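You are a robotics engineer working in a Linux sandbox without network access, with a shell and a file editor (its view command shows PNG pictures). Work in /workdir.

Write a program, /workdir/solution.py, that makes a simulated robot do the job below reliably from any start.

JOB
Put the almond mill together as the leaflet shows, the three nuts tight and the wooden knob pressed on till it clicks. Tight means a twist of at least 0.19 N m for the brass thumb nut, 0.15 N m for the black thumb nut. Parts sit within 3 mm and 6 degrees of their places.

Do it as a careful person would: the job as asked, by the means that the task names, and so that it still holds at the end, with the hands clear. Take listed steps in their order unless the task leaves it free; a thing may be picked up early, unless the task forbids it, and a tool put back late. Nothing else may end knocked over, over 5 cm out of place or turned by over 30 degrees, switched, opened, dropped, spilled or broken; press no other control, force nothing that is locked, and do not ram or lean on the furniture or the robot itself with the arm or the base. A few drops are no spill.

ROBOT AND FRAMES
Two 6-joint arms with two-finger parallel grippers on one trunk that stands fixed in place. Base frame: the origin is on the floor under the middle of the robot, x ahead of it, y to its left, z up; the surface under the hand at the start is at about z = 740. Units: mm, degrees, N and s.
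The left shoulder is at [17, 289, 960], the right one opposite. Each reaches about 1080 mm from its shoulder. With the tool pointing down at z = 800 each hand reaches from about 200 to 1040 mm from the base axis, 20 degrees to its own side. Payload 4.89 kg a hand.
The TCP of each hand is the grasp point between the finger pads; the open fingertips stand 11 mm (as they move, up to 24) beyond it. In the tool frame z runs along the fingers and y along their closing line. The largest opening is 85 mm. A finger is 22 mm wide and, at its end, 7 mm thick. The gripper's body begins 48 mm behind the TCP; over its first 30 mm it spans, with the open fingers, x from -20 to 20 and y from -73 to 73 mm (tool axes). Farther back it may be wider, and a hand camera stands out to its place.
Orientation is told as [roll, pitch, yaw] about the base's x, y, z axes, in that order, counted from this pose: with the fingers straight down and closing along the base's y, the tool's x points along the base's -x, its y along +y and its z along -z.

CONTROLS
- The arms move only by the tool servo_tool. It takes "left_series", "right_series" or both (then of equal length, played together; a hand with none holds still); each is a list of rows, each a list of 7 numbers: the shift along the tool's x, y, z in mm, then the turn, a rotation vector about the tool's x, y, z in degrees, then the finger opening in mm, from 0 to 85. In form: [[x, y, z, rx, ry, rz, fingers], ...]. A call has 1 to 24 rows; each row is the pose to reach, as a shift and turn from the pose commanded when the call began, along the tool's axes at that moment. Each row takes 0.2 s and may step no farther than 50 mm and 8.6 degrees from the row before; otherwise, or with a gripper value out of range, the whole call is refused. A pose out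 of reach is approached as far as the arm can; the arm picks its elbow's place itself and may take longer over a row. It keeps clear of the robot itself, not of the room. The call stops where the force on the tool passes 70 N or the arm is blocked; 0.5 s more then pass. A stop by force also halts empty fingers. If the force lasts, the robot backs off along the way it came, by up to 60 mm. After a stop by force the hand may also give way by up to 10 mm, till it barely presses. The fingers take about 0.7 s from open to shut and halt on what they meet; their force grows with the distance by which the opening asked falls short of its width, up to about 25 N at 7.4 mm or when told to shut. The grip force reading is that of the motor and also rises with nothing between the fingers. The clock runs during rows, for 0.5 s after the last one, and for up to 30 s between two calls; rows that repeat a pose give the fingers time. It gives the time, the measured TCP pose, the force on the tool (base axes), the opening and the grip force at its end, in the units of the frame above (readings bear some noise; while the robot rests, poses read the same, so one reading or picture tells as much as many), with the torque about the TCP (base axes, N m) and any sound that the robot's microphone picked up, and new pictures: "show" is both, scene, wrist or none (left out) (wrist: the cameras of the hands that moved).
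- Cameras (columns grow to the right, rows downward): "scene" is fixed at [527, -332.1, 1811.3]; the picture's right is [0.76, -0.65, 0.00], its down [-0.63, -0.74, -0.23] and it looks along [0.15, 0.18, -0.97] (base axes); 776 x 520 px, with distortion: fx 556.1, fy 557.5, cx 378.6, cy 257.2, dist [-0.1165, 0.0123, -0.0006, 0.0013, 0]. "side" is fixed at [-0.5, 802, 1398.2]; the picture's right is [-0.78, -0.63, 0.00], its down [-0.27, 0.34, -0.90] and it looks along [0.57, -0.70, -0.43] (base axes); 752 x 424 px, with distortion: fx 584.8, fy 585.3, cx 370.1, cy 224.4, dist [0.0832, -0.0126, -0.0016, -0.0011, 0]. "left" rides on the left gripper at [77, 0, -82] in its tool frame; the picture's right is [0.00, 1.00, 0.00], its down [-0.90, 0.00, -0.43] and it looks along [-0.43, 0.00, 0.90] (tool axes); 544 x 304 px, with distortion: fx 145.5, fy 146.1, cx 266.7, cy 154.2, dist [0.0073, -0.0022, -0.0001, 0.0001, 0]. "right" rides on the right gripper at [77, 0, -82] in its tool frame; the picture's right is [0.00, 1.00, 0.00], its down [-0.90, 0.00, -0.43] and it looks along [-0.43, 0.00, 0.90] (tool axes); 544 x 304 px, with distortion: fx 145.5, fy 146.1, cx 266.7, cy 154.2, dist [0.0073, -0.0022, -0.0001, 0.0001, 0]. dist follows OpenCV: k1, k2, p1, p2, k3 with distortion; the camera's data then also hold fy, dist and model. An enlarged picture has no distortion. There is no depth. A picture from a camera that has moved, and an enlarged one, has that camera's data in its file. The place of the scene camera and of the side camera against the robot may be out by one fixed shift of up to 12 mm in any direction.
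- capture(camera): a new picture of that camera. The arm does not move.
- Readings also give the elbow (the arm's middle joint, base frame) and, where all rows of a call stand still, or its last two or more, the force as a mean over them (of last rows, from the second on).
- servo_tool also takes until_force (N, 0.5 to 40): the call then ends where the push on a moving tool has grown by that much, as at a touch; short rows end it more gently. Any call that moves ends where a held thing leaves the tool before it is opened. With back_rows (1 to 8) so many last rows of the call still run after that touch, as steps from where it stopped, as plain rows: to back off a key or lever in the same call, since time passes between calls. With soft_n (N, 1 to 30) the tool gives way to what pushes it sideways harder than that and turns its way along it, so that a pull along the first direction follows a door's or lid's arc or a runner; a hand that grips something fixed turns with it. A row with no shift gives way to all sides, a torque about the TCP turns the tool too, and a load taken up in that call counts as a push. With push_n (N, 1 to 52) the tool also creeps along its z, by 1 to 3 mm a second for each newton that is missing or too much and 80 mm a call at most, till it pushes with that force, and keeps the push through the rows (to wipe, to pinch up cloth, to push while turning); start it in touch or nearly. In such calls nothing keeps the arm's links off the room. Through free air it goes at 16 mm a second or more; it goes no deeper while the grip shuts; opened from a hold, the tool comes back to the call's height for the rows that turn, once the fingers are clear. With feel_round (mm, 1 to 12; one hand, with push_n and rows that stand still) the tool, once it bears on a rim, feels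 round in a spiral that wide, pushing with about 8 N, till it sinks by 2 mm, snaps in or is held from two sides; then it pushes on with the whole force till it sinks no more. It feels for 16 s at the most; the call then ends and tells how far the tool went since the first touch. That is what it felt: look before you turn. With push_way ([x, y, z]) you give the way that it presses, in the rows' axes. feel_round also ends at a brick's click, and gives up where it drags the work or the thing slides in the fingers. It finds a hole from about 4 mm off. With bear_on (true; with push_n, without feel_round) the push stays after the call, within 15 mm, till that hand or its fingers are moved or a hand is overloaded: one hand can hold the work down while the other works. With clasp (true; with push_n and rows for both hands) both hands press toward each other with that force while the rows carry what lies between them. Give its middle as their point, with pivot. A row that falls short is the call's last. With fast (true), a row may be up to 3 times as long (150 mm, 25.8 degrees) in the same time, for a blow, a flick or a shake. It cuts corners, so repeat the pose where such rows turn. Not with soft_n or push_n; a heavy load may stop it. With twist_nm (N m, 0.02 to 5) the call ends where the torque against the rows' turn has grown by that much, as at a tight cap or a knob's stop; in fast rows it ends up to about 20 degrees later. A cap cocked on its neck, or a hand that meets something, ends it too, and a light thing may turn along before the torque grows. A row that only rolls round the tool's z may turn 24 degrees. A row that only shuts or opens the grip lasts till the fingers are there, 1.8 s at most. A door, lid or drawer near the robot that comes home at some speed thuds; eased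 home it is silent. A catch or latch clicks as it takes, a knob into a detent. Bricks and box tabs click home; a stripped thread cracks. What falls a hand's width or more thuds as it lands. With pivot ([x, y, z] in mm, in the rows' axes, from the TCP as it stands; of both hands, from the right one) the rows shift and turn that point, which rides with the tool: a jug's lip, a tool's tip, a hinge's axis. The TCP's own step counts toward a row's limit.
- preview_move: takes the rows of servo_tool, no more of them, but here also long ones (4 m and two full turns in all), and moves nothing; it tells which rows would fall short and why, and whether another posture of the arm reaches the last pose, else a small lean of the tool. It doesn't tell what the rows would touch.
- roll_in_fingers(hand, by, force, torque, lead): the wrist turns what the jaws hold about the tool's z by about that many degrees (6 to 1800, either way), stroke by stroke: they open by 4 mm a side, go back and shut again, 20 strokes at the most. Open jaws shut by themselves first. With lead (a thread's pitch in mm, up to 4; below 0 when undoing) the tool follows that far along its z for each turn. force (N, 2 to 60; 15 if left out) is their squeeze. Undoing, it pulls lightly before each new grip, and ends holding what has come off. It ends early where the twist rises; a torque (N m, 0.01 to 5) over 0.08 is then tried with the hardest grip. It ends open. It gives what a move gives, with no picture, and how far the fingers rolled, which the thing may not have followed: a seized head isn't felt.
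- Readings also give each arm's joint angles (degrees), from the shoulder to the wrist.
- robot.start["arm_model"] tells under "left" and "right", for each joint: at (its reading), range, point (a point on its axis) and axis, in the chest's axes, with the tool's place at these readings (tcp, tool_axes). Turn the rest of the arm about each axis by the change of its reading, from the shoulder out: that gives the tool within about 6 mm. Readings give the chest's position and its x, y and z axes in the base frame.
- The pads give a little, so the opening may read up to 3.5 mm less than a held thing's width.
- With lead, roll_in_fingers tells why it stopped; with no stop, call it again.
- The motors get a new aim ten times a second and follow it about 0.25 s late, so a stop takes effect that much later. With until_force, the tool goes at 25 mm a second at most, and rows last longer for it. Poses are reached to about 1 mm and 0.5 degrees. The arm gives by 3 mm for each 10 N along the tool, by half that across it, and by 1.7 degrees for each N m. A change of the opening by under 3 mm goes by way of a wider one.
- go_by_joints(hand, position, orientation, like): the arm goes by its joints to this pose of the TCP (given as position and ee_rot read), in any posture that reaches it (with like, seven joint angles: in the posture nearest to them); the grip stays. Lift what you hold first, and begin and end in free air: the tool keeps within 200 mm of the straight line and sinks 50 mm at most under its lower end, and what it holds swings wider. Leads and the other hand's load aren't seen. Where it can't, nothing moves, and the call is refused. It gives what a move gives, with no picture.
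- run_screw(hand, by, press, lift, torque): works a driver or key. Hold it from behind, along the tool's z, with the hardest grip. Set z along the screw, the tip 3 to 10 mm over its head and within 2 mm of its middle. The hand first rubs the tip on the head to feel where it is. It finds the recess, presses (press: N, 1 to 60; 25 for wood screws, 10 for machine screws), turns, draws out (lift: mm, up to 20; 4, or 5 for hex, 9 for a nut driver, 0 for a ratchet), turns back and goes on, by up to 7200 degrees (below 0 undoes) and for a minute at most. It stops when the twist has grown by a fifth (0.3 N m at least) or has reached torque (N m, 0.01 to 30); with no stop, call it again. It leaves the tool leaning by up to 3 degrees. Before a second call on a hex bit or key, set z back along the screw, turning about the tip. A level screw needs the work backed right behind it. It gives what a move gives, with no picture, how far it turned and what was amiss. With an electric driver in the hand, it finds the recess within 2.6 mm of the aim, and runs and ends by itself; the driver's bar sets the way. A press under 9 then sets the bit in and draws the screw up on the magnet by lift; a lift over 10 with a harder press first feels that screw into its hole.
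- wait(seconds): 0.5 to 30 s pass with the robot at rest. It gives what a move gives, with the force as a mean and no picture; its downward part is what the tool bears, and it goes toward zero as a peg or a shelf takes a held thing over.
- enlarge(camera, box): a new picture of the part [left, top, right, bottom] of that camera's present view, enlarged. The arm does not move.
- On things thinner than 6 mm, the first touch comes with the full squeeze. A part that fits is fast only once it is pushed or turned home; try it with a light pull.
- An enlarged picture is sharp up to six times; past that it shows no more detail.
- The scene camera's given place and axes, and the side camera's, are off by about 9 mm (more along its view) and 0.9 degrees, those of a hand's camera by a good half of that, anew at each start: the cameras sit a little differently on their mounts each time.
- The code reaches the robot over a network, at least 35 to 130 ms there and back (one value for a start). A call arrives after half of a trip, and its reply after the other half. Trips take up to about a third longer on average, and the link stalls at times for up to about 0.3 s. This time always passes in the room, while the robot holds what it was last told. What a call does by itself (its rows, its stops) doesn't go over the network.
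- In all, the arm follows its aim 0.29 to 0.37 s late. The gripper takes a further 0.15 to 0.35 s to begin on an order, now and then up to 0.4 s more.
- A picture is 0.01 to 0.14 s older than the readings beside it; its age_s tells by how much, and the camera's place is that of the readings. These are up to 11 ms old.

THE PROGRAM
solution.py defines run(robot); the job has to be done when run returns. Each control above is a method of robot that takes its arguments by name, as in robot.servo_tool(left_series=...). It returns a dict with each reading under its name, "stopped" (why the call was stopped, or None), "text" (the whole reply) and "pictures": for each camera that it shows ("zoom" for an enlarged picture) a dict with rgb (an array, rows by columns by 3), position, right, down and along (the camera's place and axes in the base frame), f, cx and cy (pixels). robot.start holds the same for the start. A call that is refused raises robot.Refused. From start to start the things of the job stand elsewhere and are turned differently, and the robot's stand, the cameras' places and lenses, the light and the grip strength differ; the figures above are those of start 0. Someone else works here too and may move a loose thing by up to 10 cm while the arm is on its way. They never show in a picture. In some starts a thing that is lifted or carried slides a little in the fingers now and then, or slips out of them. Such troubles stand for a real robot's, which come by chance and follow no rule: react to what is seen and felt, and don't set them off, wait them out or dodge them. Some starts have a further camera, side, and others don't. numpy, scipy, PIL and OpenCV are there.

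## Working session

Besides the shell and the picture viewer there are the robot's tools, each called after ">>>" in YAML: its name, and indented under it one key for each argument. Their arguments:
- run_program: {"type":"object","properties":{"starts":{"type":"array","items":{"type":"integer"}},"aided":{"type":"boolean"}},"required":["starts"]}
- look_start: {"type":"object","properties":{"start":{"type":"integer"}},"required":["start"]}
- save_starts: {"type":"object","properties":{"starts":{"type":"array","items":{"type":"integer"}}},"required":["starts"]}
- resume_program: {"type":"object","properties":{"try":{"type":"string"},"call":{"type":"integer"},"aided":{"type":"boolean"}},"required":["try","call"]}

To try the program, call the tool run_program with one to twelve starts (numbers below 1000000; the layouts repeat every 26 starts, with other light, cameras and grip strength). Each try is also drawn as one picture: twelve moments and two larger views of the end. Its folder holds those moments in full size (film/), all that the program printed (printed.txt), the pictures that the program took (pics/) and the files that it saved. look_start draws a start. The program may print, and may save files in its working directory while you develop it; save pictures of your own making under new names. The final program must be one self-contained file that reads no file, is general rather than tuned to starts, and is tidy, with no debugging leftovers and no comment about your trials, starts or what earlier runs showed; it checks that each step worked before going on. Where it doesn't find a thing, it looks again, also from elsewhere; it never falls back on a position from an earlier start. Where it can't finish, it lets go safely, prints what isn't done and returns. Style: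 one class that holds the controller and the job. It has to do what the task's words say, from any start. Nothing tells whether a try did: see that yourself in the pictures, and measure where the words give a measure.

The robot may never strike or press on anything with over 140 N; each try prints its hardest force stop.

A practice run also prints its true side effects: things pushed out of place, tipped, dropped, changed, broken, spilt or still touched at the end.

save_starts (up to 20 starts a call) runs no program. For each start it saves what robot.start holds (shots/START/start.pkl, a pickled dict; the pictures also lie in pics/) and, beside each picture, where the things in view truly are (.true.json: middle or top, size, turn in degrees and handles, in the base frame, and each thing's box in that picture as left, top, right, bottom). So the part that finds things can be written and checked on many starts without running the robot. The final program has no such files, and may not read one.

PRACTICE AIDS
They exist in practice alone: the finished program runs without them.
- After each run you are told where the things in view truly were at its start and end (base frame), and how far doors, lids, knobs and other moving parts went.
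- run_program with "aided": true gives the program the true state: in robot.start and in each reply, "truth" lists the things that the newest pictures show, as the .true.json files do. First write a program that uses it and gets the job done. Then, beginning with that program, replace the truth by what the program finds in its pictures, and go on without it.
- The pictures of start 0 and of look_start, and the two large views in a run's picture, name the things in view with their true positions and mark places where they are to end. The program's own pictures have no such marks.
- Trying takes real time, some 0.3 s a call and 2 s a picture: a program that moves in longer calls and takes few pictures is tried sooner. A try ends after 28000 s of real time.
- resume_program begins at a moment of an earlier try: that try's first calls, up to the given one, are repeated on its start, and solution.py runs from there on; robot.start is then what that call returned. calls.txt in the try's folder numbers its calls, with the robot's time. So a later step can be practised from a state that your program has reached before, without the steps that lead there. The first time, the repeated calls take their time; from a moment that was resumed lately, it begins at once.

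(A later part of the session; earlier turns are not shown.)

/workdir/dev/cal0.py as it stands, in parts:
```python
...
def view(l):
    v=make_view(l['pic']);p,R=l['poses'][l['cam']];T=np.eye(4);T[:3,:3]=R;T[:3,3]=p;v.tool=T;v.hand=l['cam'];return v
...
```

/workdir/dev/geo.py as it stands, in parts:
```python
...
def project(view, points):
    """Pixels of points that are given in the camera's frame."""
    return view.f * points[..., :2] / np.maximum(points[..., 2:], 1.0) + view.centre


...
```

View /workdir/start0/pics/000_scene.png

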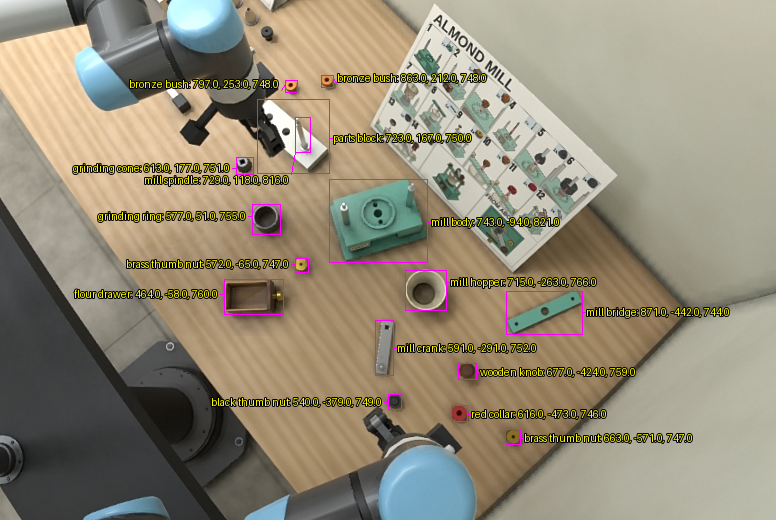

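```bash
cd /workdir; cat dev/u.py; cat dev/shapes0.py; python3 -c "
import json
t=json.load(open('shots/0/pics/000_scene.true.json'))
for x in t['things']: print(x)
print([k for k in t])
"; python3 -c "
import pickle
s=pickle.load(open('shots/0/start.pkl','rb'))
print(s.keys()); print(s['arm_model']); print({k:(v if k!='rgb' else v.shape) for k,v in s['pictures']['scene'].items()})"
```

```text
import cv2,numpy as np,json,pickle
def grid(ims,n):
    h=max(i.shape[0] for i in ims);w=max(i.shape[1] for i in ims)
    ims=[cv2.copyMakeBorder(i,0,h-i.shape[0],0,w-i.shape[1],0) for i in ims]
    while len(ims)%n: ims.append(ims[0]*0)
    return np.vstack([np.hstack(ims[k:k+n]) for k in range(0,len(ims),n)])
def proj(pic,P):
    A=np.array([pic['right'],pic['down'],pic['along']],float)
    v=(np.asarray(P,float)-pic['position'])@A.T
    x=v[...,0]/v[...,2];y=v[...,1]/v[...,2]
    if 'dist' in pic:
        k1,k2,p1,p2,k3=pic['dist'];r2=x*x+y*y;d=1+k1*r2+k2*r2*r2
        x,y=x*d+2*p1*x*y+p2*(r2+2*x*x),y*d+p1*(r2+2*y*y)+2*p2*x*y
    return np.stack([x*pic['f']+pic['cx'],y*pic.get('fy',pic['f'])+pic['cy']],-1)
def plane(pic,o,a,b,ra,rb,sc=4,step=10,gamma=1,lines=True):
    "picture resampled on plane o+u*a+v*b, v upward"
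    us=np.arange(ra[0],ra[1],1/sc);vs=np.arange(rb[1],rb[0],-1/sc)
    P=np.array(o)+us[None,:,None]*np.array(a)+vs[:,None,None]*np.array(b)
    m=proj(pic,P).astype(np.float32)
    im=cv2.remap(np.ascontiguousarray(pic['rgb'][...,::-1]),m[...,0],m[...,1],cv2.INTER_CUBIC)
    im=(255*(im/255.)**gamma).astype(np.uint8)
    if lines:
        ov=im.copy()
        for u in range(int(np.ceil(ra[0]/step))*step,int(ra[1]),step):
            x=int(round((u-ra[0])*sc));cv2.line(ov,(x,0),(x,im.shape[0]),(255,255,0),1)
        for v in range(int(np.ceil(rb[0]/step))*step,int(rb[1]),step):
            y=int(round((rb[1]-v)*sc));cv2.line(ov,(0,y),(im.shape[1],y),(255,255,0),1)
        im=cv2.addWeighted(im,.7,ov,.3,0)
        for u in range(int(np.ceil(ra[0]/step))*step,int(ra[1]),step*2): cv2.putText(im,str(u),(int((u-ra[0])*sc)-6,10),0,.35,(0,0,255))
        for v in range(int(np.ceil(rb[0]/step))*step,int(rb[1]),step*2): cv2.putText(im,str(v),(0,int((rb[1]-v)*sc)+4),0,.35,(0,0,255))
    return im
from geo import *
POST=62
S=dict(
body=shape([box(-85,85,-60,60,0,6),box(-74,-28,-44,50,6,44),box(28,74,-44,50,6,44),box(-28,28,42,50,6,44),box(-75,75,-45,51,44,54),lathe((30.5,54),(30.5,59))]
   +[lathe((7,54),(7,145),at=shift(s*POST)) for s in(-1,1)]+[lathe((3,145),(3,163),at=shift(s*POST)) for s in(-1,1)],
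   [lathe((26.3,54),(26.3,60)),lathe((8.3,44),(8.3,55))]+[lathe((4.5,43),(4.5,55),at=shift(0,s*17)) for s in(-1,1)],step=3),
bush=shape([lathe((8,0),(8,7.5)),lathe((12,7.5),(12,17))],[lathe((5.3,-1),(5.3,17))]),
cone=shape([lathe((15.5,0),(15.5,5),(10,22))],[box(-5.5,5.5,-5.5,5.5,0,22)]),
ring=shape([lathe((26,0),(26,30))],[lathe((18.5,0),(21.3,30))]),
hopper=shape([lathe((29.5,0),(29.5,28),(38.5,53))],[lathe((26.5,0),(26.5,8)),lathe((21,8),(36,53))],step=2.5),
collar=shape([lathe((14.3,0),(14.3,12))],[lathe((5.3,0),(5.3,12))]),
black=shape([lathe((7.5,0),(7.5,5)),lathe((12.7,5),(12.7,16)),lathe((9,16),(6,19))],[lathe((3,0),(3,12))]),
knob=shape([lathe((11,0),(11,17),(14.5,32),(8.5,39))],[lathe((4.5,0),(4.5,16))]),
)
{'name': 'mill body', 'centre': [743.0, -94.0, 821.0], 'size': [170.0, 120.0, 163.0], 'yaw': -24.0, 'tilt': 0, 'foot_top_z': [740.0, 903.0], 'box': [329, 179, 427, 262]}
{'name': 'flour drawer', 'centre': [464.0, -58.0, 760.0], 'size': [59.0, 109.0, 40.0], 'yaw': 51.0, 'tilt': 0, 'foot_top_z': [740.0, 780.0], 'box': [224, 279, 283, 314]}
{'name': 'bronze bush', 'centre': [797.0, 253.0, 748.0], 'size': [24.0, 24.0, 17.0], 'yaw': 73.0, 'tilt': 0, 'foot_top_z': [740.0, 757.0], 'box': [285, 80, 297, 92]}
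{'name': 'mill spindle', 'centre': [729.0, 118.0, 816.0], 'size': [18.0, 18.0, 143.0], 'yaw': -83.0, 'tilt': 0, 'foot_top_z': [745.0, 888.0], 'box': [295, 117, 310, 152]}
{'name': 'grinding cone', 'centre': [613.0, 177.0, 751.0], 'size': [31.0, 31.0, 22.0], 'yaw': -108.0, 'tilt': 0, 'foot_top_z': [740.0, 762.0], 'box': [236, 157, 253, 174]}
{'name': 'grinding ring', 'centre': [577.0, 51.0, 755.0], 'size': [52.0, 51.0, 30.0], 'yaw': 11.0, 'tilt': 0, 'foot_top_z': [740.0, 770.0], 'box': [252, 204, 280, 234]}
{'name': 'mill hopper', 'centre': [715.0, -263.0, 766.0], 'size': [77.0, 77.0, 53.0], 'yaw': 157.0, 'tilt': 0, 'foot_top_z': [740.0, 793.0], 'box': [405, 270, 446, 310]}
{'name': 'mill bridge', 'centre': [871.0, -442.0, 744.0], 'size': [152.0, 26.0, 8.0], 'yaw': -18.0, 'tilt': 0, 'foot_top_z': [740.0, 748.0], 'box': [506, 291, 582, 334]}
{'name': 'bronze bush', 'centre': [863.0, 212.0, 748.0], 'size': [24.0, 24.0, 17.0], 'yaw': 158.0, 'tilt': 0, 'foot_top_z': [740.0, 757.0], 'box': [321, 75, 333, 87]}
{'name': 'red collar', 'centre': [616.0, -473.0, 746.0], 'size': [29.0, 29.0, 12.0], 'yaw': -64.0, 'tilt': 0, 'foot_top_z': [740.0, 752.0], 'box': [451, 405, 467, 421]}
{'name': 'mill crank', 'centre': [591.0, -291.0, 752.0], 'size': [100.0, 22.0, 24.0], 'yaw': -138.0, 'tilt': 0, 'foot_top_z': [740.0, 764.0], 'box': [375, 320, 393, 375]}
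{'name': 'brass thumb nut', 'centre': [663.0, -571.0, 747.0], 'size': [26.0, 26.0, 14.0], 'yaw': 122.0, 'tilt': 0, 'foot_top_z': [740.0, 754.0], 'box': [505, 429, 520, 444]}
{'name': 'brass thumb nut', 'centre': [572.0, -65.0, 747.0], 'size': [26.0, 26.0, 14.0], 'yaw': 179.0, 'tilt': 0, 'foot_top_z': [740.0, 754.0], 'box': [295, 258, 308, 272]}
{'name': 'black thumb nut', 'centre': [540.0, -379.0, 749.0], 'size': [26.0, 26.0, 19.0], 'yaw': -25.0, 'tilt': 0, 'foot_top_z': [740.0, 759.0], 'box': [388, 394, 401, 409]}
{'name': 'wooden knob', 'centre': [677.0, -424.0, 759.0], 'size': [29.0, 29.0, 39.0], 'yaw': 151.0, 'tilt': 0, 'foot_top_z': [740.0, 779.0], 'box': [458, 363, 476, 379]}
{'name': 'parts block', 'centre': [723.0, 167.0, 750.0], 'size': [170.0, 60.0, 20.0], 'yaw': -83.0, 'tilt': 0, 'foot_top_z': [740.0, 760.0], 'box': [257, 99, 329, 173]}
['time_s', 'things']
dict_keys(['stopped', 'text', 'clock', 'left_position', 'left_ee_rot', 'left_contact_force', 'left_wrist_torque', 'left_width', 'left_grasp_force', 'left_joint angles', 'left_elbow', 'right_position', 'right_ee_rot', 'right_contact_force', 'right_wrist_torque', 'right_width', 'right_grasp_force', 'right_joint angles', 'right_elbow', 'chest position', 'chest axes', 'pictures', 'arm_model'])
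{'left': {'at': [18.31, 24.56, 0.0, 79.87, 104.43, 90.0, 18.34], 'range': [[-170.0, 170.0], [-95.0, 112.0], [0.0, 0.0], [2.0, 164.0], [-66.0, 273.0], [-170.0, 170.0], [-175.0, 175.0]], 'point': [[60.0, 420.0, 0.0], [16.6, 289.0, 0.0], [16.6, 289.0, 0.0], [225.5, 357.8, 386.5], [585.9, 238.5, 288.9], [546.0, 118.0, 288.9], [640.9, 86.6, 188.9]], 'axis': [[0.0, 0.0, -1.0], [0.3142, 0.9493, 0.0], [0.0, 0.0, 0.0], [0.3142, 0.9493, 0.0], [-0.3142, -0.9493, 0.0], [0.9493, -0.3142, 0.0], [0.0, 0.0, 1.0]], 'slides': [False, False, False, False, False, False, False], 'tcp': [640.9, 86.5, 46.8], 'tool_axes': [[-1.0, -0.0004, 0.0], [-0.0004, 1.0, 0.0], [0.0, 0.0, -1.0]]}, 'right': {'at': [-18.86, -8.5, 0.0, 107.82, 99.33, 90.0, -18.88], 'range': [[-170.0, 170.0], [-95.0, 112.0], [0.0, 0.0], [2.0, 164.0], [-66.0, 273.0], [-170.0, 170.0], [-175.0, 175.0]], 'point': [[60.0, -420.0, 0.0], [104.6, -289.4, 0.0], [104.6, -289.4, 0.0], [2.8, -393.1, 420.3], [368.9, -518.1, 356.8], [409.9, -397.9, 356.8], [504.6, -430.2, 256.8]], 'axis': [[0.0, 0.0, 1.0], [0.3232, 0.9463, 0.0], [0.0, 0.0, 0.0], [0.3232, 0.9463, 0.0], [-0.3232, -0.9463, 0.0], [-0.9463, 0.3232, 0.0], [0.0, 0.0, -1.0]], 'slides': [False, False, False, False, False, False, False], 'tcp': [504.6, -430.2, 114.8], 'tool_axes': [[-1.0, -0.0003, 0.0], [-0.0003, 1.0, 0.0], [0.0, 0.0, -1.0]]}}
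{'position': array([ 527. , -332.1, 1811.3]), 'right': array([ 0.764 , -0.6453,  0.    ]), 'down': array([-0.6273, -0.7427, -0.2345]), 'along': array([ 0.1513,  0.1792, -0.9721]), 'f': 556.1, 'cx': 378.6, 'cy': 257.2, 'fy': 557.5, 'dist': array([-0.1165,  0.0123, -0.0006,  0.0013,  0.    ]), 'model': 'radial', 'age_s': 0.048, 'rgb': (520, 776, 3)}
```

```bash
mkdir -p /workdir/dev/src && cd /workdir/dev/src && cat > a_geo.py <<'EOF'
"""Puts the almond mill together in the leaflet's order. Units: mm, degrees, N."""

from functools import lru_cache
from itertools import product
from types import SimpleNamespace as Rec

import cv2
import numpy as np
from scipy.optimize import least_squares
from scipy.spatial.distance import cdist
from scipy.spatial.transform import Rotation

# ---------------------------------------------------------------- poses


def pose(xyz=(0, 0, 0), yaw=0.0, pitch=0.0, roll=0.0):
    """A 4 x 4 pose: turned about x, then y, then z, then shifted."""
    m = shift(*xyz)
    m[:3, :3] = Rotation.from_euler("xyz", [roll, pitch, yaw], degrees=True).as_matrix()
    return m


def shift(x=0.0, y=0.0, z=0.0):
    m = np.eye(4)
    m[:3, 3] = x, y, z
    return m


def twist(v):
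    """The pose of a shift and a rotation vector."""
    m = shift(*v[:3])
    m[:3, :3] = cv2.Rodrigues(np.radians(np.array(v[3:6], float)))[0]
    return m


def untwist(m):
    return np.r_[m[:3, 3], Rotation.from_matrix(m[:3, :3]).as_rotvec(degrees=True)]


def spin(angle):
    return twist([0, 0, 0, 0, 0, angle])


def nudged(m, v):
    """m turned about its own origin and shifted, both along the outer frame's axes."""
    return shift(*m[:3, 3]) @ twist(v) @ shift(*-m[:3, 3]) @ m


def raised(m, height):
    return shift(z=height) @ m


def inv(m):
    out = np.eye(4)
    out[:3, :3] = m[:3, :3].T
    out[:3, 3] = -m[:3, :3].T @ m[:3, 3]
    return out


def apply(m, points):
    """The points carried by one pose, or by each of a stack of poses."""
    if m.ndim == 3:
        return points @ m[:, :3, :3].transpose(0, 2, 1) + m[:, None, :3, 3]
    return np.asarray(points, float) @ m[:3, :3].T + m[:3, 3]


def length(v):
    return np.linalg.norm(v, axis=-1)


def unit(v):
    return v / np.maximum(length(v), 1e-9)[..., None]


def wrap(angle, period=360.0):
    return (angle + period / 2) % period - period / 2


def bearing(v):
    return np.degrees(np.arctan2(v[1], v[0]))


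def lattice(*axes):
    return np.stack(np.meshgrid(*axes, indexing="ij"), -1).reshape(-1, len(axes))


def span(reach, step):
    """Even steps from -reach to reach, zero among them."""
    n = int(np.ceil(reach / step))
    return np.linspace(-reach, reach, 2 * n + 1)


# ---------------------------------------------------------------- shapes


def lathe(*profile, x=0.0, y=0.0):
    """A solid of revolution about z from (radius, height) pairs."""
    r, z = np.array(profile, float).T
    return Rec(r=r, z=z, lo=np.array([-r.max(), -r.max(), z[0]]), hi=np.array([r.max(), r.max(), z[-1]]),
               at=shift(x, y))


def cylinder(radius, z0, z1, x=0.0, y=0.0):
    return lathe((radius, z0), (radius, z1), x=x, y=y)


def box(x0, x1, y0, y1, z0, z1, at=shift()):
    return Rec(r=None, lo=np.array([x0, y0, z0], float), hi=np.array([x1, y1, z1], float), at=at)


def square(half, z0, z1):
    return box(-half, half, -half, half, z0, z1)


def gap(solid, points):
    """A lower bound of the points' distances from the solid, below zero inside it."""
    x, y, z = np.moveaxis((points - solid.at[:3, 3]) @ solid.at[:3, :3], -1, 0)
    ends = np.maximum(solid.lo[2] - z, z - solid.hi[2])
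    if solid.r is not None:
        return np.maximum(ends, np.sqrt(x * x + y * y) - np.interp(z, solid.z, solid.r))
    sides = np.maximum(np.maximum(solid.lo[0] - x, x - solid.hi[0]), np.maximum(solid.lo[1] - y, y - solid.hi[1]))
    return np.maximum(ends, sides)


def inside(form, points, grow=0.0):
    hit = np.all((points > form.lo - grow) & (points < form.hi + grow), axis=-1)
    near = points[hit]
    filled = np.any([gap(solid, near) < grow for solid in form.solids], axis=0)
    for hole in form.holes:
        filled &= gap(hole, near) > -grow
    hit[hit] = filled
    return hit


def skin(solid, step):
    """Points that cover the solid's surface."""
    counts = np.clip(np.ceil((solid.hi - solid.lo) / step).astype(int) + 1, 2, 16)
    u = lattice(*(np.linspace(-1, 1, n) for n in counts))
    u = u[abs(u).max(1) > 0.999]
    p = (solid.lo + solid.hi + u * (solid.hi - solid.lo)) / 2
    if solid.r is not None:
        p[:, :2] = unit(u[:, :2]) * (abs(u[:, :2]).max(1) * np.interp(p[:, 2], solid.z, solid.r))[:, None]
    return apply(solid.at, p)


def shape(solids, holes=(), grain=6.0):
    """Solids less holes, with points all over the solids and a ball round them."""
    points = np.vstack([skin(solid, grain) for solid in solids])
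    lo, hi = points.min(0), points.max(0)
    return Rec(solids=list(solids), holes=list(holes), skin=points, lo=lo - 0.5, hi=hi + 0.5,
               middle=(lo + hi) / 2, radius=length(points - (lo + hi) / 2).max())


def rims(solid, step):
    """Points and tangents along the circles of a lathe or the twelve edges of a box."""
    runs = []
    if solid.r is None:
        for a in range(3):
            n = int(np.clip((solid.hi[a] - solid.lo[a]) / step, 5, 40))
            axes = [(solid.lo[k], solid.hi[k]) for k in range(3)]
            axes[a] = np.linspace(solid.lo[a], solid.hi[a], n + 2)[1:-1]
            runs.append((lattice(*axes), np.tile(np.eye(3)[a], (4 * n, 1))))
    else:
        for r, z in zip(solid.r, solid.z):
            a = np.linspace(0, 2 * np.pi, int(np.clip(2 * np.pi * r / step, 20, 72)), endpoint=False)
            runs.append((np.c_[r * np.cos(a), r * np.sin(a), z + 0 * a], np.c_[-np.sin(a), np.cos(a), 0 * a]))
    return [(apply(solid.at, p), t @ solid.at[:3, :3].T) for p, t in runs]


def creases(form, step):
    """Points, tangents and outward directions along the sharp edges of the shape's surface."""
    p, t = (np.vstack(v) for v in zip(*(run for s in form.solids + form.holes for run in rims(s, step))))
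    u = unit(np.cross(t, np.where(abs(t[:, 2:]) > 0.9, [1, 0, 0], [0, 0, 1])))
    a = (np.arange(24)[:, None, None] + 0.5) * np.pi / 12
    ways = np.cos(a) * u + np.sin(a) * np.cross(t, u)
    free = ~inside(form, p + 0.3 * ways)
    share = free.mean(0)
    keep = (share > 0.1) & (share < 0.9) & (abs(share - 0.5) > 0.06)
    return p[keep], t[keep], unit((ways * free[..., None]).sum(0))[keep]


def flanks(form, eye, step):
    """Points, tangents and outward directions along the lathes' sides as seen from eye."""
    for solid in (s for s in form.solids if s.r is not None):
        e = eye - solid.at[:3, 3]
        for r0, r1, z0, z1 in zip(solid.r, solid.r[1:], solid.z, solid.z[1:]):
            slope = (r1 - r0) / (z1 - z0)
            cosine = (r0 + slope * (e[2] - z0)) / max(length(e[:2]), 1e-6)
            if abs(cosine) > 0.95 or z1 - z0 < 2:
                continue
            n = int(np.clip((z1 - z0) / step, 2, 30))
            k = (np.arange(n)[:, None] + 0.5) / n
            for a in np.arctan2(e[1], e[0]) + np.array([-1, 1]) * np.arccos(cosine):
                d = np.array([np.cos(a), np.sin(a), 0])
                along = (r1 - r0) * d + [0, 0, z1 - z0]
                yield (apply(solid.at, r0 * d + [0, 0, z0] + k * along), np.tile(unit(along), (n, 1)),
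                       np.tile(unit(d - [0, 0, slope]), (n, 1)))


EOF
cat > b_parts.py <<'EOF'
# ---------------------------------------------------------------- the mill's parts

POST = 62.0
CRANK_PIN = 76.3
CRANK_BEARING = -35.0


def part(name, solids, holes, width, band, floor, turns=None, grip_x=None, step=1.5):
    """A kind of part, standing on its origin.

    The pads take it where it is `width` wide, between the heights in `band`, and keep above `floor`:
    across its y at grip_x, else across its axis. `turns` is the turn that leaves it unchanged, None if any does.
    """
    form = shape(solids, holes, grain=4 * step)
    return Rec(name=name, form=form, step=step, creases=creases(form, step), width=width, band=band, floor=floor,
               turns=turns, grip_x=grip_x)


BODY = part(
    "mill body",
    [box(-85, 85, -60, 60, 0, 6), box(-73.2, -28.8, -45.3, 48.2, 6, 44.5), box(28.8, 73.2, -45.3, 48.2, 6, 44.5),
     box(-28.8, 28.8, 42, 48.2, 6, 44.5), box(-75, 75, -45.1, 51.1, 44.5, 55.5), cylinder(32, 55.5, 61),
     *(cylinder(6.4, 55.5, 144, x) for x in (-POST, POST)),
     *(lathe((2.9, 144), (2.9, 162), (2, 163), x=x) for x in (-POST, POST))],
    [lathe((26.6, 55.5), (26.6, 59.5), (27.2, 61)), cylinder(8.05, 44, 55.5),
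     *(cylinder(4.25, 44, 55.5, y=y) for y in (-17.5, 17.5))],
    width=64, band=(57, 61), floor=56.7, turns=360, step=3)
DRAWER = part(
    "flour drawer",
    [box(0, 83.3, -27.8, 27.8, 0, 33.3), box(-4.9, 0, -29.5, 29.5, 0, 40),
     box(-26.2, -16, -7, 7, 13.8, 27.8), box(-16, -4.9, -4, 4, 16.8, 24.8)],
    [box(3, 81, -25.4, 25.4, 3, 33.3)], width=55.6, band=(10, 32), floor=9, turns=360, grip_x=14.5, step=2.5)
BUSH = part("bronze bush", [cylinder(7.4, 0, 8), cylinder(11.8, 8, 17)], [lathe((6, 0), (5.3, 1), (5.3, 17))],
            width=23.6, band=(9, 17), floor=10)
SPINDLE = part(
    "mill spindle",
    [lathe((4, 0), (5, 1.5), (5, 15)), cylinder(9, 15, 19.2), square(5.04, 19.2, 37.3), cylinder(4.95, 37.3, 123.2),
     square(3.45, 123.2, 130.3), cylinder(2.7, 130.3, 143)], [], width=9.9, band=(92, 122), floor=85, turns=90)
CONE = part("grinding cone", [lathe((15.5, 0), (15.5, 5), (10.9, 22))], [square(5.4, 0, 22)],
            width=32, band=(0, 5), floor=1.3, turns=90)
RING = part("grinding ring", [cylinder(26.05, 0, 30)], [lathe((19.1, 0), (21.5, 30))],
            width=52.1, band=(14, 30), floor=12, step=2)
HOPPER = part("mill hopper", [lathe((29.8, 0), (29.8, 28), (38.3, 53))],
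              [cylinder(26.7, 0, 8), lathe((22.1, 8), (35.7, 53))], width=76.6, band=(50, 53), floor=38, step=2.5)
BRIDGE = part("mill bridge", [box(-76, 76, -13, 13, 0, 8)],
              [cylinder(8.25, 0, 8), *(cylinder(3.7, 0, 8, x) for x in (-POST, POST))],
              width=26, band=(0, 8), floor=1.5, turns=180, grip_x=0, step=2.5)
BRASS_NUT = part("brass thumb nut", [cylinder(7.5, 0, 3.8), cylinder(12.9, 3.8, 14)], [cylinder(2.95, 0, 14)],
                 width=25.8, band=(4, 14), floor=4)
COLLAR = part("red collar", [cylinder(14.05, 0, 12)], [cylinder(5.3, 0, 12)], width=28.4, band=(0, 12), floor=2)
CRANK = part("mill crank", [box(-11.9, 88.2, -11, 11, 0, 7.4), cylinder(4, 7.4, 24, CRANK_PIN)],
             [square(3.95, 0, 7.4)], width=22, band=(0, 7.4), floor=1.5, turns=360, grip_x=8, step=2)
BLACK_NUT = part("black thumb nut", [cylinder(7.9, 0, 4.8), cylinder(12.4, 4.8, 16), lathe((9, 16), (5.8, 19))],
                 [cylinder(2.9, 0, 13)], width=25.6, band=(5, 16), floor=4.5)
KNOB = part("wooden knob", [lathe((11.45, 0), (11.45, 17), (14.5, 24), (14.5, 32.8), (8.5, 39))],
            [cylinder(4.2, 0, 17)], width=29, band=(24, 33), floor=15)
BLOCK = part("parts block", [box(-85, 85, -30, 30, 0, 20)], [cylinder(6, 5, 20, x) for x in (-50, 0, 50)],
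             width=60, band=(0, 20), floor=2, turns=180, grip_x=0, step=3)

# ---------------------------------------------------------------- the robot

SIDES = {"left": 1, "right": -1}
DOWN = np.diag([-1.0, 1.0, -1.0, 1.0])
CAMERA_MOUNT = shift(77, 0, -82) @ pose(pitch=-25.44) @ spin(90)
UPPER_ARM, FOREARM, WRIST_SIDE, WRIST_AHEAD, WRIST_TO_TCP = 425.0, 392.0, 134.0, 100.0, 242.0
FULL_OPENING = 85.0


def pointing(xyz, yaw, tilt=0.0):
    """A tool pose whose fingers lean from straight down toward the heading yaw."""
    return pose(xyz, yaw, -tilt) @ DOWN


def finger_tip(opening):
    """How far the fingertips stand beyond the TCP."""
    return np.sqrt(57.5 ** 2 - (opening / 2 - 5.1) ** 2) - 32.7


@lru_cache(maxsize=None)
def gripper(opening):
    """The hand's shape in the tool frame."""
    def link(y0, z0, y1, z1, half_width, side):
        at = side @ pose((0, y0, z0), roll=bearing((y1 - y0, z1 - z0)))
        return box(-half_width, half_width, 0, np.hypot(y1 - y0, z1 - z0), -7, 7, at)

    tip, y = finger_tip(opening), opening / 2
    solids = [box(-20, 20, -42, 42, -100, -48), cylinder(38, -200, -98), box(-57, -33, -15, 15, -125, -85),
              box(64, 101, -15, 15, -119, -85), box(38, 70, -10, 10, -125, -105)]
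    for side in (spin(0), spin(180)):
        solids += [box(-11, 11, y, y + 7.5, tip - 37.5, tip, side), box(-8, 8, y + 7.5, y + 13, tip - 38, tip - 6, side),
                   box(-15, 15, y + 3, y + 31, tip - 57, tip - 38, side),
                   link(13, -58, y + 9, tip - 45, 19, side), link(59, -90, y + 24, tip - 50, 12, side)]
    return shape(solids, grain=8.0)


def arm_posture(side, base, tools):
    """For a stack of tool poses: balls that cover the arm, room left in its joints, and its last joint's turn."""
    z = tools[:, :3, 2]
    wrist = tools[:, :3, 3] - WRIST_TO_TCP * z
    w = wrist - base
    radius = length(w[:, :2])
    heading = np.arctan2(w[:, 1], w[:, 0]) + side * np.arcsin(np.minimum(WRIST_SIDE / radius, 1))
    ahead = np.c_[np.cos(heading), np.sin(heading), 0 * heading]
    left = np.c_[-np.sin(heading), np.cos(heading), 0 * heading]
    u = unit(np.cross(z, left))
    bend = wrist - WRIST_AHEAD * u
    out, up = ((bend - base) * ahead).sum(1), (bend - base)[:, 2]
    stretch = np.hypot(out, up)
    lift = np.arctan2(up, out) + np.arccos(np.clip(
        (UPPER_ARM ** 2 + stretch ** 2 - FOREARM ** 2) / (2 * UPPER_ARM * stretch), -1, 1))
    elbow = base + UPPER_ARM * (np.cos(lift)[:, None] * ahead + np.sin(lift)[:, None] * [0, 0, 1])
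    inward = -side * WRIST_SIDE * left
    links = [(base + inward, elbow + inward, 6, 58), (elbow + inward, elbow, 3, 62), (elbow, bend - inward, 8, 47),
             (bend - inward, bend, 4, 52), (bend, wrist, 3, 48), (wrist - 15 * z, wrist + 30 * z, 2, 45)]
    balls = np.stack([a + k * (b - a) for a, b, n, _ in links for k in np.linspace(0, 1, n)], 1)
    radii = np.concatenate([np.full(n, float(r)) for _, _, n, r in links])
    roll = np.degrees(np.arctan2(-(u * tools[:, :3, 1]).sum(1), -(u * tools[:, :3, 0]).sum(1)))
    room = np.array([(UPPER_ARM + FOREARM - 10 - stretch) / 4, (stretch - 190) / 4, (radius - 190) / 4,
                     (170 - abs(roll)) / 3, 60 * (0.96 - abs((z * left).sum(1)))]).min(1)
    return Rec(balls=balls, radii=radii, room=room, heading=np.degrees(heading), roll=roll)


EOF
cat > c_vision.py <<'EOF'
# ---------------------------------------------------------------- pictures

RAY = np.cumsum(np.linspace(0.4, 6, 100))[:, None]


def make_view(picture, camera=None):
    """A picture with its camera's pose, its tones for edge finding and its field of edge directions."""
    if camera is None:
        camera = shift(*picture["position"])
        camera[:3, :3] = Rotation.from_matrix(np.c_[picture["right"], picture["down"], picture["along"]]).as_matrix()
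    rgb = np.asarray(picture["rgb"], np.float32)
    tone = cv2.GaussianBlur(16 * np.sqrt(rgb + 12), (0, 0), 0.8)
    dx, dy = (cv2.Sobel(tone, -1, *order, scale=0.25) for order in ((1, 0), (0, 1)))
    energy = (dx * dx + dy * dy).sum(-1) + 1e-6
    field = np.dstack([(dx * dx - dy * dy).sum(-1), 2 * (dx * dy).sum(-1)])
    field /= (np.sqrt(energy) * (np.sqrt(energy) + 15))[..., None]
    return Rec(rgb=rgb, tone=tone, field=field, camera=camera, f=float(picture["f"]), covers=[],
               centre=np.array([picture["cx"], picture["cy"]], float), size=np.array(rgb.shape[1::-1]))


def project(view, points):
    """Pixels of points that are given in the camera's frame."""
    return view.f * points[..., :2] / np.maximum(points[..., 2:], 1.0) + view.centre


def sample(image, pixels, border=cv2.BORDER_REPLICATE):
    flat = pixels.reshape(pixels.shape[0], -1, 2).astype(np.float32)
    got = cv2.remap(image, flat, None, cv2.INTER_LINEAR, borderMode=border)
    return got.reshape(pixels.shape[:-1] + image.shape[2:])


def hidden(view, points, covers):
    """Which points lie behind one of the covers, each a (shape, pose, margin)."""
    way = view.camera[:3, 3] - points
    rays = points + np.minimum(RAY, length(way) - 40)[..., None] * unit(way)
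    behind = np.zeros(len(points), bool)
    for form, at, margin in covers:
        near = ~behind & (length(np.cross(apply(at, form.middle) - points, unit(way))) < form.radius + margin)
        if near.any():
            behind[near] = inside(form, apply(inv(at), rays[:, near]), margin).any(0)
    return behind


def edges_seen(view, kind, at, covers=()):
    """The samples of a part's edges that should show in the picture when it stands at this pose."""
    eye = apply(inv(at), view.camera[:3, 3])
    p, t, out = (np.vstack(v) for v in zip(kind.creases, *flanks(kind.form, eye, kind.step)))
    keep = ~hidden(view, apply(at, p + 0.2 * out), [(kind.form, at, 0.0), *view.covers, *covers])
    keep &= length(np.cross(t, unit(eye - p))) > 0.25
    edges = Rec(points=p[keep], tangents=t[keep])
    pixels = edge_pixels(view, edges, at)[0]
    keep = np.all((pixels > 2) & (pixels < view.size - 3), axis=1)
    return Rec(points=edges.points[keep], tangents=edges.tangents[keep])


def edge_pixels(view, edges, at):
    """Pixels and directions of the edge samples, for one pose or a stack of them."""
    seen_at = inv(view.camera) @ at
    pixels = project(view, apply(seen_at, edges.points))
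    return pixels, unit(project(view, apply(seen_at, edges.points + 0.1 * edges.tangents)) - pixels)


def search(view, edges, poses, shifts, step):
    """The pose and shift (step mm apart) that lay the edges best on the picture's, with their score."""
    if len(edges.points) < 10:
        return poses[0], 0.0
    middle = apply(poses[0], edges.points.mean(0))
    eye = inv(view.camera)
    blur = 0.5 * step * view.f / apply(eye, middle)[2]
    field = cv2.GaussianBlur(view.field, (0, 0), max(blur, 0.5)) * max(1.0, blur / 2) ** 0.5
    few = slice(None, None, len(edges.points) // 300 + 1)
    edges = Rec(points=edges.points[few], tangents=edges.tangents[few])
    best = poses[0], -1.0
    for at in poses:
        tx, ty = edge_pixels(view, edges, at)[1].T
        pixels = project(view, apply(eye @ at, edges.points) + (shifts @ eye[:3, :3].T)[:, None])
        got = sample(field, pixels, cv2.BORDER_CONSTANT)
        score = (got[..., 0] @ (ty * ty - tx * tx) - got[..., 1] @ (2 * tx * ty)) / len(tx)
        if score.max() > best[1]:
            best = shift(*shifts[score.argmax()]) @ at, score.max()
    return best


def nearest_edges(view, pixels, along, reach):
    """For each sample, the offset along its normal of the likeliest edge within reach pixels, and its weight."""
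    offsets = span(reach + 2, 0.5)
    line = pixels[:, None] + offsets[:, None] * (along[:, ::-1] * [-1, 1])[:, None]
    tone = sum(sample(view.tone, line + k * along[:, None]) for k in (-1.5, 0, 1.5)) / 3
    c = length(tone[:, 4:] - tone[:, :-4])
    before, here, after, offsets = c[:, :-2], c[:, 1:-1], c[:, 2:], offsets[3:-3]
    peak = (here >= before) & (here > after) & (here > 3.5)
    best = np.arange(len(c)), (peak * here / (here + 25) * np.exp(-1.4 * (offsets / reach) ** 2)).argmax(1)
    fine = 0.25 * (before - after)[best] / np.minimum((before - 2 * here + after)[best], -1e-6)
    return offsets[best[1]] + np.clip(fine, -0.5, 0.5), (peak * here / (here + 12))[best]


def refine(view, edges, placed, sigma, reaches=(6, 4, 2.5, 2, 2)):
    """Fits x, known to be zero within sigma, so that the edges at the pose placed(x) meet the picture's."""
    sigma = np.maximum(np.array(sigma, float), 1e-3)
    x = np.zeros(len(sigma))
    if len(edges.points) < 10:
        return Rec(x=x, pose=placed(x), support=0.0, count=0)
    for reach in reaches:
        pixels, along = edge_pixels(view, edges, placed(x))
        offset, weight = nearest_edges(view, pixels, along, reach)
        moved = edge_pixels(view, edges, np.array([placed(x + 0.01 * d) for d in np.eye(len(x))]))[0] - pixels
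        slopes = (moved * along[:, ::-1] * [-1, 1]).sum(-1).T / 0.01
        step = np.zeros(len(x))
        for _ in range(8):
            w = 0.25 * weight / (1 + ((offset - slopes @ step) / (0.3 * reach)) ** 2) ** 2
            step = np.linalg.solve(slopes.T @ (w[:, None] * slopes) + np.diag(sigma ** -2),
                                   slopes.T @ (w * offset) - x / sigma ** 2)
        x = x + step
    met = (weight > 0.3) & (abs(offset - slopes @ step) < 1.3)
    return Rec(x=x, pose=placed(x), support=met.mean(), count=len(met))


EOF
cd /workdir/dev && cat > t0.py <<'EOF'
import glob,time
exec(''.join(open(f).read() for f in sorted(glob.glob('src/[abc]_*.py'))))
np.set_printoptions(suppress=True,precision=3,linewidth=150)
print(CAMERA_MOUNT)
for s,p in((1,[640.9,86.7,1006.8]),(-1,[504.6,-429.9,1074.9])):
    a=arm_posture(s,np.array([60,420*s,960.]),np.array([pointing(p,0)]));print(a.heading,a.roll,a.room,a.balls[0,5])
print(len(gripper(30).skin),[len(k.form.skin) for k in(BODY,BUSH,SPINDLE,HOPPER,DRAWER)],[len(k.creases[0]) for k in(BODY,BUSH,SPINDLE,HOPPER,DRAWER)])
EOF
python3 t0.py; cat /workdir/runs/006_start0/calls.txt | head -20; head -c 1500 /workdir/runs/006_start0/printed.txt
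```

```text
[[  0.     -0.903  -0.43   77.   ]
 [  1.      0.      0.      0.   ]
 [  0.     -0.43    0.903 -82.   ]
 [  0.      0.      0.      1.   ]]
[-18.304] [18.304] [ 45.076 109.174 119.932  50.565  57.6  ] [ 185.558  237.325 1346.582]
[-18.812] [18.812] [81.235 73.015 63.678 50.396 57.6  ] [  43.774 -272.91  1380.336]
2066 [1286, 110, 280, 322, 338] [1677, 227, 366, 405, 775]
1 2.1 s servo_tool
2 4.1 s servo_tool
3 4.1 s enlarge
4 6.6 s servo_tool
5 6.6 s enlarge
6 9.1 s servo_tool
7 9.1 s enlarge
8 10.6 s servo_tool
9 10.7 s enlarge
10 13.1 s servo_tool
11 13.1 s enlarge
12 14.0 s servo_tool
13 14.0 s enlarge
14 18.7 s servo_tool
15 18.7 s enlarge
16 21.1 s servo_tool
17 23.0 s servo_tool
18 26.3 s servo_tool
19 26.3 s enlarge
20 28.7 s servo_tool
right go [ 270 -290 1060] err [-1.4 -1.2 -0.7] [-0.2 -0.2 -0. ] F [0.4, 0.4, 0.3] w 84.9 
left go [780. -94. 978.] err [-0.4 -0.4  1.5] [ 0.  -0.2  0. ] F [-0.1, 0.5, -0.4] w 85.2 
left go [ 755.7 -128.8  958. ] err [ 0.2  0.9 -1.6] [ 0.25  0.2  -0.1 ] F [-0.2, -0.3, 0.5] w 85.2 
left go [ 707.  -124.2  978. ] err [ 0.2 -0.5  0.2] [-0.19  0.23  0.2 ] F [0.9, 0.3, 0.9] w 85.2 
left go [ 723.3 -110.5  950. ] err [-0.6  0.  -0.1] [-0.33 -0.15 -0.1 ] F [-0.3, 0.3, 0.0] w 85.2 
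left go [756.5 -70.6 968. ] err [-20.7 -25.5 -11. ] [-16.24 -19.39  93.07] F [0.4, 0.6, 0.4] w 85.2 
left go [650.7 -94.  987.5] err [ 84.2  -3.3 -30.1] [-66.63  -1.74 138.43] F [-0.6, 0.1, -0.1] w 85.2 
left go [683.8   8.5 986.7] err [1.  0.7 0. ] [-0.26 -0.15  0.1 ] F [-0.2, -0.1, 0.5] w 85.2 
left go [ 500  200 1050] err [-0.4  0.5  1.5] [-0.1 -0.1 -0.1] F [-0.2, -0.3, 0.0] w 85.2 
left go [ 270  290 1060] err [-0.3 -0.5  0.1] [-0.1 -0.1 -0.1] F [-0.3, 0.5, -0.4] w 85.2 
right go [780. -94. 978.] err [1.2 1.  1.2] [-0.1  0.2  0.1] F [-0.3, -0.5, 0.0] w 84.9 
right go [755.7 -59.2 958. ] err [ 0.4 -0.8 -0.4] [ 0.19 -0.07 -0.2 ] F [0.4, -0.3, -0.2] w 84.9 
right go [707.  -63.8 978. ] err [-0.1 -0.2  0.1] [-0.05 -0.22  0.1 ] F [1.1, -0.4, -0.2] w 84.9 
right go [723.3 -77.5 950. ] err [-0.6  0.9 -0.3] [-0.07  0.19  0.  ] F [-0.4, -0.4, 0.7] w 84.9 
right go [ 756.5 -117.4  968. ] err [-23.3  28.  -12.7] [  18.1  -21.9 -105. ] F [-0.1, 0.1, -0.6] w 84.9 
right go [650.7 -94.  987.5] err [ 82.3   6.2 -32.2]
```

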